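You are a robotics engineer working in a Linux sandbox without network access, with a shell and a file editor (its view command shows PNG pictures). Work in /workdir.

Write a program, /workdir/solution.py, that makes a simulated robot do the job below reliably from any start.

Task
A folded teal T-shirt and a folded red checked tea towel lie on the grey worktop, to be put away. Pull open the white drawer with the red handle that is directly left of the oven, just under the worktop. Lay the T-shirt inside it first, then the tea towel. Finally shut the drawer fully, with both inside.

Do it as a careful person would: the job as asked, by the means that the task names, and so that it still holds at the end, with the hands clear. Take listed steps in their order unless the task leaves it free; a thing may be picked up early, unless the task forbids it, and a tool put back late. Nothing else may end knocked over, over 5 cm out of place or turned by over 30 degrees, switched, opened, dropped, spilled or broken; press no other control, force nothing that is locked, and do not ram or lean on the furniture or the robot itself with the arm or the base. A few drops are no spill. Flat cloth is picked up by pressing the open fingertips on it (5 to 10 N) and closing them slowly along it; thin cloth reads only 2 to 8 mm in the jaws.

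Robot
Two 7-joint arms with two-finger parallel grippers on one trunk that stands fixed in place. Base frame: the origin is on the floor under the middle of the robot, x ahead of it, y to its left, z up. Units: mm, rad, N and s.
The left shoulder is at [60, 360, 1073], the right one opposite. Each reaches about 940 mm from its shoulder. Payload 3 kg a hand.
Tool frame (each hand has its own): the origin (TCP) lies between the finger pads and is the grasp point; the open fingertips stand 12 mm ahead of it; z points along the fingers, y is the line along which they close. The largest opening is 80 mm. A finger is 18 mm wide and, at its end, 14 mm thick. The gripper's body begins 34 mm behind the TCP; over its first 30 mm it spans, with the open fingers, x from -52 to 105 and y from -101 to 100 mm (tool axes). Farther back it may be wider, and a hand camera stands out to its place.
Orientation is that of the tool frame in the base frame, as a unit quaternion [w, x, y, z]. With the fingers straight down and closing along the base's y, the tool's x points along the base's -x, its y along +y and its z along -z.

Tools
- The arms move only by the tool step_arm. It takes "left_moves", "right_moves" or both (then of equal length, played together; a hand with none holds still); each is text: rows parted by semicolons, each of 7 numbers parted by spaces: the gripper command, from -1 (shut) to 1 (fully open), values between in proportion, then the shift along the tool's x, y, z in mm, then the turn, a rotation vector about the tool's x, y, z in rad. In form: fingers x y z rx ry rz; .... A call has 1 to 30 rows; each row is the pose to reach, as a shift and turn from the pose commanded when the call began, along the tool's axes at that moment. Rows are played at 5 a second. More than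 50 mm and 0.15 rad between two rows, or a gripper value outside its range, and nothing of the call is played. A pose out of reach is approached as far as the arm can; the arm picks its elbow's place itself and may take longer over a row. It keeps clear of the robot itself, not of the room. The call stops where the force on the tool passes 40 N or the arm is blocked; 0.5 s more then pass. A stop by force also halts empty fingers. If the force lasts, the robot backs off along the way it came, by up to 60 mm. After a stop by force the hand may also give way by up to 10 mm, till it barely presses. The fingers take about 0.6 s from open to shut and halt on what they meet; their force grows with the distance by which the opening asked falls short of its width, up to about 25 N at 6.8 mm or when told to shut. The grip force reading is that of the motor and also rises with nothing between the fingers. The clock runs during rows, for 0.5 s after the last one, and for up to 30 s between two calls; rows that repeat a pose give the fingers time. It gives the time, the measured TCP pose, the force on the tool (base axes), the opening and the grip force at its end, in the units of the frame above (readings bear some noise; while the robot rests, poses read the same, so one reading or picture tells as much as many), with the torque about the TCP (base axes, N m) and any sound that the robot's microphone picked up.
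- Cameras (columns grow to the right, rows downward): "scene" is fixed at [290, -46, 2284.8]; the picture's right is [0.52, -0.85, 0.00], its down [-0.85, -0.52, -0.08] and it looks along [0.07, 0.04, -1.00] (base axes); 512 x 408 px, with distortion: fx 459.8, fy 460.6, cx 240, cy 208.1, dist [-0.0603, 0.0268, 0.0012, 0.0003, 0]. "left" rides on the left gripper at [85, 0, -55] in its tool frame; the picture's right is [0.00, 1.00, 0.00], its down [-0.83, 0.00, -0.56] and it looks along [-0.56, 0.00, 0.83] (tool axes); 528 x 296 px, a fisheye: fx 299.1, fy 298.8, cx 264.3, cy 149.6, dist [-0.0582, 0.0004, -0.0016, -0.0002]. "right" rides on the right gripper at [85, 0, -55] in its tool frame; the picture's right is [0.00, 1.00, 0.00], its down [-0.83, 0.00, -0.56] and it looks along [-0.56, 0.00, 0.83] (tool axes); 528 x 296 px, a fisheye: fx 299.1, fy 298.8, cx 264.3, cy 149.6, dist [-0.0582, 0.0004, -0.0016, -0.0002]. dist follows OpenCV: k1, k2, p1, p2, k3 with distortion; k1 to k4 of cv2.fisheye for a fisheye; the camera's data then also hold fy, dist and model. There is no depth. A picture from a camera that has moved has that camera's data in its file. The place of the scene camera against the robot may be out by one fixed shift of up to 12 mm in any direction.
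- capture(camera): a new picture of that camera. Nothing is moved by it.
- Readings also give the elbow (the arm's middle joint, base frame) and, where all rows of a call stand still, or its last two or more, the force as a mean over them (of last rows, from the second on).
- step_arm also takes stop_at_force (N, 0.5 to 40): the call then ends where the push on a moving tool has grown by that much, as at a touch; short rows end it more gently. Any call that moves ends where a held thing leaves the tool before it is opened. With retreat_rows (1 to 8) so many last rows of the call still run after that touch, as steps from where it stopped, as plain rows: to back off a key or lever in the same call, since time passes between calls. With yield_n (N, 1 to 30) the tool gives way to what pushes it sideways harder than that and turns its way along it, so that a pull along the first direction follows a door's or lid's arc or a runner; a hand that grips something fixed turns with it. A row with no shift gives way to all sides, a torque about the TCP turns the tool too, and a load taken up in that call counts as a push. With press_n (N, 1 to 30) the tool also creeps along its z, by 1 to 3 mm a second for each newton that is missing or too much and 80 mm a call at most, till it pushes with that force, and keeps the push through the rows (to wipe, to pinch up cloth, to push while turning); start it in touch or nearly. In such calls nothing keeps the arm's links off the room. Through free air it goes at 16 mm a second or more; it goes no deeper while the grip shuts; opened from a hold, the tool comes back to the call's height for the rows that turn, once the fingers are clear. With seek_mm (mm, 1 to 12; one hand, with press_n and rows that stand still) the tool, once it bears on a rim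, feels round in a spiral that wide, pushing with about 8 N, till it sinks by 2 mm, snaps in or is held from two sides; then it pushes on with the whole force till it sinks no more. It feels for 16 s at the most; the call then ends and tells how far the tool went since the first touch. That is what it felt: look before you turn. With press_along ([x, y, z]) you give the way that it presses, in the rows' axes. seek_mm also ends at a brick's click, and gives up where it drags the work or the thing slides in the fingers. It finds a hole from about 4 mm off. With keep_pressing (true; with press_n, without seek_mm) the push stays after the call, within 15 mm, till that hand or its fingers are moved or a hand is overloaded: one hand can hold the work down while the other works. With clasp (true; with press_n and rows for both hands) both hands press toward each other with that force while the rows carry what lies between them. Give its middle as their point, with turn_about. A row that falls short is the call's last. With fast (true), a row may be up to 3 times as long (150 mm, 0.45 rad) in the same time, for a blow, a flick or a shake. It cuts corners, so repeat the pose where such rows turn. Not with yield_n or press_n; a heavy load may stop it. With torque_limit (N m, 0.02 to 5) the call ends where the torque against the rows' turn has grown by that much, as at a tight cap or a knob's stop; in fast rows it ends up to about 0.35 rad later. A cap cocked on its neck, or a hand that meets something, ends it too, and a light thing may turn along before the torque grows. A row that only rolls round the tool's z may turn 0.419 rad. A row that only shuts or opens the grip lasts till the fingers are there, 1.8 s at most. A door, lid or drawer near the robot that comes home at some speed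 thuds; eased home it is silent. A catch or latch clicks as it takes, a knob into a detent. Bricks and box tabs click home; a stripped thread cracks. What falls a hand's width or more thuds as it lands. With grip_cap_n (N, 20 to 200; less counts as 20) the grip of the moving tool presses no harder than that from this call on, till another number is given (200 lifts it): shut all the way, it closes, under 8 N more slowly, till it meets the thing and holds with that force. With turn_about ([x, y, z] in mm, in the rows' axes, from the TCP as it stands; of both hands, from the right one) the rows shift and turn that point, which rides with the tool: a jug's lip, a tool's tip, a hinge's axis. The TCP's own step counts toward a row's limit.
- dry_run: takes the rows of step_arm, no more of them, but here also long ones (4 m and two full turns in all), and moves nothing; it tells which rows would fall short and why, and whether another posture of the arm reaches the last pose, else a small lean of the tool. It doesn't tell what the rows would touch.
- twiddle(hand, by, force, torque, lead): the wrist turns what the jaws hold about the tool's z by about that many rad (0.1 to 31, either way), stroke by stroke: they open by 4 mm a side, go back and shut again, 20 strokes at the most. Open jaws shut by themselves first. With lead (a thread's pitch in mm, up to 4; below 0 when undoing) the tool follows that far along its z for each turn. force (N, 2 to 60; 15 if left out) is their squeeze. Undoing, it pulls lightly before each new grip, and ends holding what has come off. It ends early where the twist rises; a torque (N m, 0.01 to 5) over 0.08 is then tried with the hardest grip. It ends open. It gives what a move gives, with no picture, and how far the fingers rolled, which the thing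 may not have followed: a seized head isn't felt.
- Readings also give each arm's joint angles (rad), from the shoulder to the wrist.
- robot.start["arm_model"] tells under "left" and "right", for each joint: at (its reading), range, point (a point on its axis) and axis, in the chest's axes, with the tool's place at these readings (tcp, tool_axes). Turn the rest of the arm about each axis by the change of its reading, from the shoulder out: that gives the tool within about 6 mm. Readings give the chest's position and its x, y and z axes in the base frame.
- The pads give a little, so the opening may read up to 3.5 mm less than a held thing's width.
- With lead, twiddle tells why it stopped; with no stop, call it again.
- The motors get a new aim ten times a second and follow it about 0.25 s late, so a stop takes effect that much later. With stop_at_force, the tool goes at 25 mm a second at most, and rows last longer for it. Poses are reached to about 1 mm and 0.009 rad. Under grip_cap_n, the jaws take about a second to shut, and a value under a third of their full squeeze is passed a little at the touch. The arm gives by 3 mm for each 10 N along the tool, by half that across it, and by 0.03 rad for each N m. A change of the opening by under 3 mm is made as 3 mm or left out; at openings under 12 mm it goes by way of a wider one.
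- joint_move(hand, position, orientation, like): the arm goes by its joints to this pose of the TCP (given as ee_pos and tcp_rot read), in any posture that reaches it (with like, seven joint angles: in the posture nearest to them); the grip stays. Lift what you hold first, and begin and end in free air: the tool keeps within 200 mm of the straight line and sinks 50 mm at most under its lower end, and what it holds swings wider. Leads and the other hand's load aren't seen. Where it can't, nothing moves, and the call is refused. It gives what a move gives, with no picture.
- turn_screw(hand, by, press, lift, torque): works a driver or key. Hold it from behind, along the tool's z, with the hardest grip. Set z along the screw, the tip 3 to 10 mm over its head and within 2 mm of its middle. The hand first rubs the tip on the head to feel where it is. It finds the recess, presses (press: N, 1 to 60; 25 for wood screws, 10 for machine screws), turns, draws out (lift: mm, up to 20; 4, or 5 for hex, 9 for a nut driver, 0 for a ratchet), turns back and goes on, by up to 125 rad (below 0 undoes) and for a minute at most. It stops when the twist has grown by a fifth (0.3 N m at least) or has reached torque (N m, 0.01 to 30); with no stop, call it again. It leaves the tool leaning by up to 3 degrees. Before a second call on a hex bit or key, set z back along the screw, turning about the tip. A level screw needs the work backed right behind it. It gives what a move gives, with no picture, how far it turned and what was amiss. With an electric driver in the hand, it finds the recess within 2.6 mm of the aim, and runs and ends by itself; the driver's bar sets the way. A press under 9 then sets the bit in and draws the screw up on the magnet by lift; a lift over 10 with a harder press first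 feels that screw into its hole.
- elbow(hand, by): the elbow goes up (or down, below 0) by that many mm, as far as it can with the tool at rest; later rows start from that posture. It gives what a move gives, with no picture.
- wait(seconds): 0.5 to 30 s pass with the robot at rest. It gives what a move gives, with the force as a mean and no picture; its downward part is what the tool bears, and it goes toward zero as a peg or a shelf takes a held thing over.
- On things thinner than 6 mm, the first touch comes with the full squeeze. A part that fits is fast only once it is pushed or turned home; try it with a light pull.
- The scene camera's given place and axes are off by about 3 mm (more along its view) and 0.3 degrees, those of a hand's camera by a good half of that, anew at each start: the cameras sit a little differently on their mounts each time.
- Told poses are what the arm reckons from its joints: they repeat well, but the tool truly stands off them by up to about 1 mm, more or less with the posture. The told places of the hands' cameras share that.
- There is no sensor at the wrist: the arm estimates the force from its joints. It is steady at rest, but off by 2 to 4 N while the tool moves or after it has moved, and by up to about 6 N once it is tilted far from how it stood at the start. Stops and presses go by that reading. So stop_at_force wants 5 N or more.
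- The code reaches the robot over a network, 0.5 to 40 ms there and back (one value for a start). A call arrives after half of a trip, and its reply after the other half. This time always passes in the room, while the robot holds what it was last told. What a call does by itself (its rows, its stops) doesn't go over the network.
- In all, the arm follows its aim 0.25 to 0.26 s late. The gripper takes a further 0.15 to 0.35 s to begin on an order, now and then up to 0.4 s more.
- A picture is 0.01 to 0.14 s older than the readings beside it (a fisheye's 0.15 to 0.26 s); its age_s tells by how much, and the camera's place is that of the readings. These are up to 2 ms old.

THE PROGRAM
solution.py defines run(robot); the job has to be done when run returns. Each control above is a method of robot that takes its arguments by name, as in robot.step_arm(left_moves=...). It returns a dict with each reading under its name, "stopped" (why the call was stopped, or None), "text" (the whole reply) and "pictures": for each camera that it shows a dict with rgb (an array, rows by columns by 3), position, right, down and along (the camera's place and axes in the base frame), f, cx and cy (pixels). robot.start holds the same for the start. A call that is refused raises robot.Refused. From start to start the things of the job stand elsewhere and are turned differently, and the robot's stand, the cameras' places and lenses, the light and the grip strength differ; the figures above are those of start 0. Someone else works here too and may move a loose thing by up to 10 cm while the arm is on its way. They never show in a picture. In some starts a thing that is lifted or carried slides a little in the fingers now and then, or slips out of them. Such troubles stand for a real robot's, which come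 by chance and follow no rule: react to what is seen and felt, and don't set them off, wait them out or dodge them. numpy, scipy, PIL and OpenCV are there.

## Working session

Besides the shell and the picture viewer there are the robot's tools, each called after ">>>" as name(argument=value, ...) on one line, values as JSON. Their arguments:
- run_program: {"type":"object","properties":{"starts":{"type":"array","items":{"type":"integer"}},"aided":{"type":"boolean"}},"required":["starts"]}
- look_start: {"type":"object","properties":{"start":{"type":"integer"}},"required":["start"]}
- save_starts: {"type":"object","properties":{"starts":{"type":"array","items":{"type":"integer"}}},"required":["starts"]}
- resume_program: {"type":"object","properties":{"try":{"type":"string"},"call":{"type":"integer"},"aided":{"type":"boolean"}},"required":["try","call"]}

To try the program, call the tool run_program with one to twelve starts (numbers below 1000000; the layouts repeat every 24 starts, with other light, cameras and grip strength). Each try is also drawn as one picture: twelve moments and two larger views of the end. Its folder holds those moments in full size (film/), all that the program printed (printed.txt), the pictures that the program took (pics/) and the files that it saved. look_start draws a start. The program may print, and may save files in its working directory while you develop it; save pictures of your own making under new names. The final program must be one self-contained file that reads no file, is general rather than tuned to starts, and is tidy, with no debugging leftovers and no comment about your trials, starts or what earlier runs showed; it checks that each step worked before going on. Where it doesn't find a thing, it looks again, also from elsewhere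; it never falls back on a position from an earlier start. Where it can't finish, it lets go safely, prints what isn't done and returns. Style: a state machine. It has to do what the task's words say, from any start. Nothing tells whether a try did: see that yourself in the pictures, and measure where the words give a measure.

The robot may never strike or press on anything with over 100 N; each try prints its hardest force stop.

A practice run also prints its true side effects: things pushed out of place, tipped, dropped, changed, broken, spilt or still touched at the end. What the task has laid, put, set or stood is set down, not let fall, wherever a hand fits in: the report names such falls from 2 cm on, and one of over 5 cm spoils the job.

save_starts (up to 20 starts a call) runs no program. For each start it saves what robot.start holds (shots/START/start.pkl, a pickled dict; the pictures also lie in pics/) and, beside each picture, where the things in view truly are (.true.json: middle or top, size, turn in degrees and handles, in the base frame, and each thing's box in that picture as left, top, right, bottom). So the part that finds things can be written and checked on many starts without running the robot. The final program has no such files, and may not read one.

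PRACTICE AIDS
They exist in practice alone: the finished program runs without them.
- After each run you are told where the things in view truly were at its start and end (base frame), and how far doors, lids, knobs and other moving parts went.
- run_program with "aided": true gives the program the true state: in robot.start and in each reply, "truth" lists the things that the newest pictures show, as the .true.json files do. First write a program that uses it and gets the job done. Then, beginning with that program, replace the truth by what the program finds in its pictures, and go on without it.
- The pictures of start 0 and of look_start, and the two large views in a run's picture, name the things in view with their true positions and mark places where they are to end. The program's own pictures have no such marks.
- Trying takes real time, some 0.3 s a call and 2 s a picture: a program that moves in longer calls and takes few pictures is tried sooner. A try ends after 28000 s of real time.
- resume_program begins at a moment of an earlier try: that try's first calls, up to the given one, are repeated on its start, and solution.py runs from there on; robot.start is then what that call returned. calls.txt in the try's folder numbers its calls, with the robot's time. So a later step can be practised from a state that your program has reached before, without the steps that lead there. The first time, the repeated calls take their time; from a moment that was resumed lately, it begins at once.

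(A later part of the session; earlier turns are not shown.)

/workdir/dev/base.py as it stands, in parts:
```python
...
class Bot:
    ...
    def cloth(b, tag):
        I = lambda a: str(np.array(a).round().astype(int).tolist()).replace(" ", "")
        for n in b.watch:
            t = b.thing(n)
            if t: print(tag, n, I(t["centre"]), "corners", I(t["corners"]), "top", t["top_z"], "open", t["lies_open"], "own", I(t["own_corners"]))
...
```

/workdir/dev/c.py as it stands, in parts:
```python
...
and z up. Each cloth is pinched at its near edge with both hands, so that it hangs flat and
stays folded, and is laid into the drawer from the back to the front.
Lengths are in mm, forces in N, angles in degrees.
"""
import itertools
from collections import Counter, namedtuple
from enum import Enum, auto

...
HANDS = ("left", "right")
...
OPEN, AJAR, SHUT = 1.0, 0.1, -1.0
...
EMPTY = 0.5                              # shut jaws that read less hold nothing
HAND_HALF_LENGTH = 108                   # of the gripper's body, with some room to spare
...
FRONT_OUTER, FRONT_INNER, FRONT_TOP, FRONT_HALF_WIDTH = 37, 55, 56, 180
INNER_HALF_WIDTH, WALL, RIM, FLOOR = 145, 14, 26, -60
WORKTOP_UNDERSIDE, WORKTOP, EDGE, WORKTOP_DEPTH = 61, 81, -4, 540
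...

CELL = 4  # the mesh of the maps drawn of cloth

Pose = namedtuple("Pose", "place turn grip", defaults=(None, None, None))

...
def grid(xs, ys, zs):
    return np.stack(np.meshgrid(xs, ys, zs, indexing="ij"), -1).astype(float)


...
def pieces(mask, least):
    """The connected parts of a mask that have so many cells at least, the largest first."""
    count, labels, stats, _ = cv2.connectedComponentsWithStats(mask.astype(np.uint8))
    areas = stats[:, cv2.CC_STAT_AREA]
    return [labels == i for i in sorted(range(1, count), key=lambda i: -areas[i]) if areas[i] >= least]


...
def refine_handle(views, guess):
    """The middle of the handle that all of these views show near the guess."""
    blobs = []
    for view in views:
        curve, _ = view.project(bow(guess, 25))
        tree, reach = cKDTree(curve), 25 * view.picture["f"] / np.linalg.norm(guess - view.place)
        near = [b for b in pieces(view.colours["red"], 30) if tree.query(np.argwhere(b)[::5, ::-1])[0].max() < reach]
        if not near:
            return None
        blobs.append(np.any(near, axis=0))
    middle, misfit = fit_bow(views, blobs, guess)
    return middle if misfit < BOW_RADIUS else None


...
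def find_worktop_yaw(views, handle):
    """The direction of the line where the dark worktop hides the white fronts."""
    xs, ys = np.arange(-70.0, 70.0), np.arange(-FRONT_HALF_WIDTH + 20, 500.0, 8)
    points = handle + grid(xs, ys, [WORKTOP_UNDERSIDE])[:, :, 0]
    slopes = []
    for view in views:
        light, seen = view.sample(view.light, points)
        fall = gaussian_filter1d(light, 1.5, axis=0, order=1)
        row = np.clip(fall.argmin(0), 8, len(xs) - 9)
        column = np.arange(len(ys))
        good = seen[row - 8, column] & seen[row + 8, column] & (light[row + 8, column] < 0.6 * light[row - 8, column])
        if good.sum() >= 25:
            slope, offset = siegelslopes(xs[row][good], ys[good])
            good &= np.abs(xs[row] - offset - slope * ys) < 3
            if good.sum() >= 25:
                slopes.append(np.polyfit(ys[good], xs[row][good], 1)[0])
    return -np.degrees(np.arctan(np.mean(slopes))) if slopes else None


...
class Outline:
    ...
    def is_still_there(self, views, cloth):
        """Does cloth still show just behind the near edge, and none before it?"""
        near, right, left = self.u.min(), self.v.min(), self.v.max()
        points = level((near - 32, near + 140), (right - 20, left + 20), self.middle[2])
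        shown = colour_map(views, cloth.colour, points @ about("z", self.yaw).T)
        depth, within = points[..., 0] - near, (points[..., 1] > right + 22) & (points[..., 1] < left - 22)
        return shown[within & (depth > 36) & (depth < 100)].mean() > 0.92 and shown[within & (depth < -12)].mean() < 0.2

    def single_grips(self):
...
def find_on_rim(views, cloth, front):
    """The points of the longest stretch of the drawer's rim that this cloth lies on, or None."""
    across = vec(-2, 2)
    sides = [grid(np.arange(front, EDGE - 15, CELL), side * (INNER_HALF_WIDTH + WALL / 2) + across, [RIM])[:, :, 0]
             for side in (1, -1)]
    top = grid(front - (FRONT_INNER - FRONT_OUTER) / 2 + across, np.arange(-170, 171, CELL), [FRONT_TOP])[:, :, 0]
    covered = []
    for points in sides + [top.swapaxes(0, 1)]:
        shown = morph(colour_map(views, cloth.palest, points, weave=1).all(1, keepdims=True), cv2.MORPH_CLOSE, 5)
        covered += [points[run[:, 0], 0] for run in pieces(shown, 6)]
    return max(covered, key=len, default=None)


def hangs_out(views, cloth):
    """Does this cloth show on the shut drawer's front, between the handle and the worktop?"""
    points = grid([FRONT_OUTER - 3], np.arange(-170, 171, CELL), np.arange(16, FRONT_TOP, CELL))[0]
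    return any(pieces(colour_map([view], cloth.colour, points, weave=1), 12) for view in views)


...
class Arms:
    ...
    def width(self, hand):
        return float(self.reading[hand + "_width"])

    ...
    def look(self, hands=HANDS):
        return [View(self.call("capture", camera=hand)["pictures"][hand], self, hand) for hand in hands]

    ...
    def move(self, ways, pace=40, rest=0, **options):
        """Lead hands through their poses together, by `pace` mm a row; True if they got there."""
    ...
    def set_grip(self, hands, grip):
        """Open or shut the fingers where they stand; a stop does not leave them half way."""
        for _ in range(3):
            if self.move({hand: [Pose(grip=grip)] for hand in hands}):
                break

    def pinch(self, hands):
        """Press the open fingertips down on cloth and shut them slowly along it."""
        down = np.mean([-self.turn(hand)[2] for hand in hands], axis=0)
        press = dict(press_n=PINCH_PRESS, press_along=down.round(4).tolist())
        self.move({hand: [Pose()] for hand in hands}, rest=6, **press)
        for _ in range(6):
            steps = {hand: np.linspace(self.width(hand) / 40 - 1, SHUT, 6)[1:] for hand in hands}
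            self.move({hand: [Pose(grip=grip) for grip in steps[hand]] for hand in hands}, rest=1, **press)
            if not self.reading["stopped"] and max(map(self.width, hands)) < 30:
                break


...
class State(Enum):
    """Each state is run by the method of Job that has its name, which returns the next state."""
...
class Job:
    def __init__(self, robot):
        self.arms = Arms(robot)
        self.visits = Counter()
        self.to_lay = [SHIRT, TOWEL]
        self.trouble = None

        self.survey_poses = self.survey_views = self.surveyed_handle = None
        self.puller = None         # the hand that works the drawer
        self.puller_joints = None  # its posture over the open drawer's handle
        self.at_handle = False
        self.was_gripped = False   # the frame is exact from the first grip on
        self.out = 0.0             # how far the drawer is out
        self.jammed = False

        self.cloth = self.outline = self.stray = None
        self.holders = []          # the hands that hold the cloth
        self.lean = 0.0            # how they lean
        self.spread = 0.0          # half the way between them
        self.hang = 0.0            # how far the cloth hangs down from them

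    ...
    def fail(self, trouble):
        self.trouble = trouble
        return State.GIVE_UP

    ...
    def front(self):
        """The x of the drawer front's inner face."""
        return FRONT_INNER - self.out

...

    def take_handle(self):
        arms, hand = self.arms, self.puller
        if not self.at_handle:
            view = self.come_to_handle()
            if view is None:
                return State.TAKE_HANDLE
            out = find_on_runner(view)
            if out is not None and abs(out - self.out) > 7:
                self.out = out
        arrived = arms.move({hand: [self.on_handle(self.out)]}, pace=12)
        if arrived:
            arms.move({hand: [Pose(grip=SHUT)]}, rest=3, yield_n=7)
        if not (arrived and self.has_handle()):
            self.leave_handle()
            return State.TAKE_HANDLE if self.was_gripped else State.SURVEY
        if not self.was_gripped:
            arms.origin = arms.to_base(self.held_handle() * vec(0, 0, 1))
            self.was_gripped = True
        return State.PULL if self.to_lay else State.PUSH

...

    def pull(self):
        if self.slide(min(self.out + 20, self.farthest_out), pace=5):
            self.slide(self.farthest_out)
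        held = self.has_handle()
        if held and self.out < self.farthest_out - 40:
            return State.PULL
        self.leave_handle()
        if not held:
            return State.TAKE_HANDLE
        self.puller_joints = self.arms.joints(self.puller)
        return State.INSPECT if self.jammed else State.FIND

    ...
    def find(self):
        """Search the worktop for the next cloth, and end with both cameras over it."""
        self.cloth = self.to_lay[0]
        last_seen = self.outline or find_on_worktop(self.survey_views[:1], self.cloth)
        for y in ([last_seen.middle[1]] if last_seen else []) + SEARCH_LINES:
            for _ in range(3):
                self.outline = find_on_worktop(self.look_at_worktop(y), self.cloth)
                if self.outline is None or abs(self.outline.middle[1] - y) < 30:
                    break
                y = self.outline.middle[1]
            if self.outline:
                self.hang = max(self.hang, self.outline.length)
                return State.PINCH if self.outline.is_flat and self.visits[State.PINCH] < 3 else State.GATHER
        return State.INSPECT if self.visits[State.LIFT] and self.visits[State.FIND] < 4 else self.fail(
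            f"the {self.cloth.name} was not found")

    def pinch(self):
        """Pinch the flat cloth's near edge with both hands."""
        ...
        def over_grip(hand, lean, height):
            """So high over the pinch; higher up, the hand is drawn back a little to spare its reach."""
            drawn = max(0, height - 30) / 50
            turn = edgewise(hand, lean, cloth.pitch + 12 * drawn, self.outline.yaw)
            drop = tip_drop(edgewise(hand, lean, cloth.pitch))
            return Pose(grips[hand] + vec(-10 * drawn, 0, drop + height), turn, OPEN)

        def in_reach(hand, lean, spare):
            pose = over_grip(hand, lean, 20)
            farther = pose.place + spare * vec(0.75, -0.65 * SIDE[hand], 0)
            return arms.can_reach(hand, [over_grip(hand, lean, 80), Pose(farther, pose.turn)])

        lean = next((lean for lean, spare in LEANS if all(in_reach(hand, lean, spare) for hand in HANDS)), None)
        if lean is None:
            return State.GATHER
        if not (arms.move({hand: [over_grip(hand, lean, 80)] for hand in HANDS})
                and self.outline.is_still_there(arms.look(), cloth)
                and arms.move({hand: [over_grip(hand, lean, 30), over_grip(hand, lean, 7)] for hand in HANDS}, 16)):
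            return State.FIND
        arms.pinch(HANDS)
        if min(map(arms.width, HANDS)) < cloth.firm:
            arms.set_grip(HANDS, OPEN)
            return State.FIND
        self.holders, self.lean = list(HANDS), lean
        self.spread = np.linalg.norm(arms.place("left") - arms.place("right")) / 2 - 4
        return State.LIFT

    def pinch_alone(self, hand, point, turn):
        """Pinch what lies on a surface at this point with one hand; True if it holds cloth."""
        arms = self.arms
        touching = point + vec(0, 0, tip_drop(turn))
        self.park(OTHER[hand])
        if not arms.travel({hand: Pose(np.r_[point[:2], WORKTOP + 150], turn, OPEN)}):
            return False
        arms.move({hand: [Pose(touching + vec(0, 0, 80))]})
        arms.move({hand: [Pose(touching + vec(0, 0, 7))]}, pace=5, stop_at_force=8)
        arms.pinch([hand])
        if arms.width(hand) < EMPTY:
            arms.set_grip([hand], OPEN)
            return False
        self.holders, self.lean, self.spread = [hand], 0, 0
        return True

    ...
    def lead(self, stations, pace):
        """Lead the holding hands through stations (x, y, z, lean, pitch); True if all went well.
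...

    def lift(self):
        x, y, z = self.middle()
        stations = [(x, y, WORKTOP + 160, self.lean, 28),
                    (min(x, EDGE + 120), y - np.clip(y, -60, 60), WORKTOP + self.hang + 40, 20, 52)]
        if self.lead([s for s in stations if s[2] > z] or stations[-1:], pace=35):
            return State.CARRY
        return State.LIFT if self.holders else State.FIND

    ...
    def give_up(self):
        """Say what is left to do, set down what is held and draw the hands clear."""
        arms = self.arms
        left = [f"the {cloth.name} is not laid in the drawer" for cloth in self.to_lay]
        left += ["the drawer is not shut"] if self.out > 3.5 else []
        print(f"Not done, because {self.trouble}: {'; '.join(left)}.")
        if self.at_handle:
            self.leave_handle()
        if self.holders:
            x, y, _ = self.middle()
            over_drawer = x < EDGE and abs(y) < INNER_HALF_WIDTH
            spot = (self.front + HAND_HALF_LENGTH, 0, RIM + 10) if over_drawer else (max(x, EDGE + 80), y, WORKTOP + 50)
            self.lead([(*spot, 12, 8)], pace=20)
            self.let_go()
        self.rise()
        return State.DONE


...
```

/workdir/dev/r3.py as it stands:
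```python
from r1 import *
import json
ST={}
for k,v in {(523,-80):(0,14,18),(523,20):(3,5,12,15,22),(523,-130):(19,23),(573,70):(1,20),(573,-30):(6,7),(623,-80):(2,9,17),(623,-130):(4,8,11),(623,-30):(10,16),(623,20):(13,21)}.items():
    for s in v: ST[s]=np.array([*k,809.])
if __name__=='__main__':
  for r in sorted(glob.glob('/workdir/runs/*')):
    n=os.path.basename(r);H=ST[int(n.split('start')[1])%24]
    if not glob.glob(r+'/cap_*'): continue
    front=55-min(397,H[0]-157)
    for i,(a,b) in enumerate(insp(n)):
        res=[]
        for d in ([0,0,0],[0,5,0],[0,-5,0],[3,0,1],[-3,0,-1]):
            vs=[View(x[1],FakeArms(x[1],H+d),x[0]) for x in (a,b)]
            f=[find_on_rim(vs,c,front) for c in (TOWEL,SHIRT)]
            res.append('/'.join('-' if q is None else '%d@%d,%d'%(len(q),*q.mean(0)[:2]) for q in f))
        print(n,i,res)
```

```bash
cd /workdir/dev; python3 - <<'E'
def sub(f,*pairs):
    s=open(f).read()
    for a,b in pairs:
        assert s.count(a)==1,(f,a,s.count(a))
        s=s.replace(a,b)
    open(f,'w').write(s)
sub('p2.py',
('''    def pinch(self, hands):
        """Press the open fingertips down on cloth and shut them slowly along it."""
''','''    def pinch(self, hands, least):
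        """Press the open fingertips down on cloth and shut them slowly along it.

        True if every hand then holds so much at least; if not, the hands open again.
        """
'''),
('''        for _ in range(6):
            steps''','''        for _ in range(15):
            steps'''),
('''            if not self.reading["stopped"] and max(map(self.width, hands)) < 30:
                break
''','''            widths = [self.width(hand) for hand in hands]
            if not self.reading["stopped"] and max(widths) < 30:
                if min(widths) >= least:
                    return True
                break
        self.set_grip(hands, OPEN)
        return False
'''))
sub('p3.py',
('''        if not (arms.move({hand: [over_grip(hand, lean, 80)] for hand in HANDS})
                and self.outline.is_still_there(arms.look(), cloth)
                and arms.move({hand: [over_grip(hand, lean, 30), over_grip(hand, lean, 7)] for hand in HANDS}, 16)):
            return State.FIND
        arms.pinch(HANDS)
        if min(map(arms.width, HANDS)) < cloth.firm:
            arms.set_grip(HANDS, OPEN)
            return State.FIND
''','''        descent = {hand: [over_grip(hand, lean, 30), over_grip(hand, lean, 7)] for hand in HANDS}
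        if not (arms.move({hand: [over_grip(hand, lean, 80)] for hand in HANDS})
                and self.outline.is_still_there(arms.look(), cloth)
                and arms.move(descent, pace=16)
                and arms.pinch(HANDS, cloth.firm)):
            return State.FIND
'''),
('''        arms.pinch([hand])
        if arms.width(hand) < EMPTY:
            arms.set_grip([hand], OPEN)
            return False
''','''        if not arms.pinch([hand], EMPTY):
            return False
'''),
('''        return State.INSPECT if self.visits[State.LIFT] and self.visits[State.FIND] < 4 else self.fail(
            f"the {self.cloth.name} was not found")
''','''        may_be_in_drawer = self.visits[State.LIFT] and self.visits[State.FIND] < 4
        return State.INSPECT if may_be_in_drawer else self.fail(f"the {self.cloth.name} was not found")
'''),
('''            over_drawer = x < EDGE and abs(y) < INNER_HALF_WIDTH
            spot = (self.front + HAND_HALF_LENGTH, 0, RIM + 10) if over_drawer else (max(x, EDGE + 80), y, WORKTOP + 50)
            self.lead([(*spot, 12, 8)], pace=20)
''','''            if x < EDGE and abs(y) < INNER_HALF_WIDTH:
                self.lead([(self.front + HAND_HALF_LENGTH, 0, RIM + 10, 12, 8)], pace=20)
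            else:
                self.lead([(max(x, EDGE + 80), y, WORKTOP + 50, 12, 8)], pace=20)
'''),
('''        self.jammed = False

        self.cloth = self.outline = self.stray = None
''','''        self.jammed = False        # cloth kept it from shutting, or hung out of it

        self.cloth = None          # the cloth being put away
        self.outline = None        # its shape on the worktop
        self.stray = None          # where cloth lies on the drawer's rim
'''),
('''    def take_handle(self):
''','''    def take_handle(self):
        """Grip the handle's bar from above and below."""
'''),
('''    def pull(self):
''','''    def pull(self):
        """Ease the drawer off its catch, draw it out and let go of it."""
'''),
('''    def lift(self):
''','''    def lift(self):
        """Raise the pinched edge till the cloth hangs free over the worktop."""
'''),
)
sub('p1.py',
('''stays folded, and is laid into the drawer from the back to the front.
Lengths''','''stays folded, and is laid into the drawer from the back to the front.

The states run: SURVEY, FEEL_HANDLE, TAKE_HANDLE, PULL; for each cloth FIND, PINCH, LIFT, CARRY,
LAY, INSPECT; then TAKE_HANDLE, PUSH, VERIFY. GATHER and TUCK mend a slip; GIVE_UP ends safely.

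Lengths'''),
('''        near = [b for b in pieces(view.colours["red"], 30) if tree.query(np.argwhere(b)[::5, ::-1])[0].max() < reach]
''','''        near = [blob for blob in pieces(view.colours["red"], 30)
                if tree.query(np.argwhere(blob)[::5, ::-1])[0].max() < reach]
'''),
('''        good = seen[row - 8, column] & seen[row + 8, column] & (light[row + 8, column] < 0.6 * light[row - 8, column])
''','''        before, behind = (row - 8, column), (row + 8, column)
        good = seen[before] & seen[behind] & (light[behind] < 0.6 * light[before])
'''),
('''        return shown[within & (depth > 36) & (depth < 100)].mean() > 0.92 and shown[within & (depth < -12)].mean() < 0.2
''','''        behind, before = within & (depth > 36) & (depth < 100), within & (depth < -12)
        return shown[behind].mean() > 0.92 and shown[before].mean() < 0.2
'''),
('''    sides = [grid(np.arange(front, EDGE - 15, CELL), side * (INNER_HALF_WIDTH + WALL / 2) + across, [RIM])[:, :, 0]
             for side in (1, -1)]
    top = grid(front - (FRONT_INNER - FRONT_OUTER) / 2 + across, np.arange(-170, 171, CELL), [FRONT_TOP])[:, :, 0]
''','''    xs, wall = np.arange(front, EDGE - 15, CELL), INNER_HALF_WIDTH + WALL / 2
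    sides = [grid(xs, side * wall + across, [RIM])[:, :, 0] for side in (1, -1)]
    top = grid(front - (FRONT_INNER - FRONT_OUTER) / 2 + across, ALONG_FRONT, [FRONT_TOP])[:, :, 0]
'''),
('''np.arange(-170, 171, CELL), np.arange(16''','''ALONG_FRONT, np.arange(16'''),
('''CELL = 4  # the mesh of the maps drawn of cloth
''','''CELL = 4  # the mesh of the maps drawn of cloth
ALONG_FRONT = np.arange(10 - FRONT_HALF_WIDTH, FRONT_HALF_WIDTH - 9, CELL)
'''),
)
E
cat p1.py p2.py p3.py > c.py; awk 'length>112{print FNR": "length}' c.py; python3 r3.py | grep -v "\['-/-', '-/-', '-/-', '-/-', '-/-'\]" | cut -c1-70; cat p1.py p2.py p3.py harness.py e8.py > ../solution.py; python3 -c "import ast;ast.parse(open('/workdir/solution.py').read())"
```

```text
327: 114
339: 113
011_start2 1 ['56@-353,-4/-', '29@-353,-62/-', '29@-353,-54/-', '29@-3
011_start6 0 ['-/72@-200,150', '-/72@-200,150', '-/72@-200,150', '-/71
011_start6 1 ['-/52@-208,150', '-/50@-204,150', '-/54@-212,150', '-/52
011_start6 2 ['-/31@-178,150', '-/30@-176,150', '-/33@-178,150', '-/31
011_start6 4 ['69@-206,-154/-', '68@-208,-154/-', '44@-160,-154/-', '6
012_start2 0 ['23@-353,66/-', '29@-353,-62/-', '30@-353,56/-', '57@-35
```

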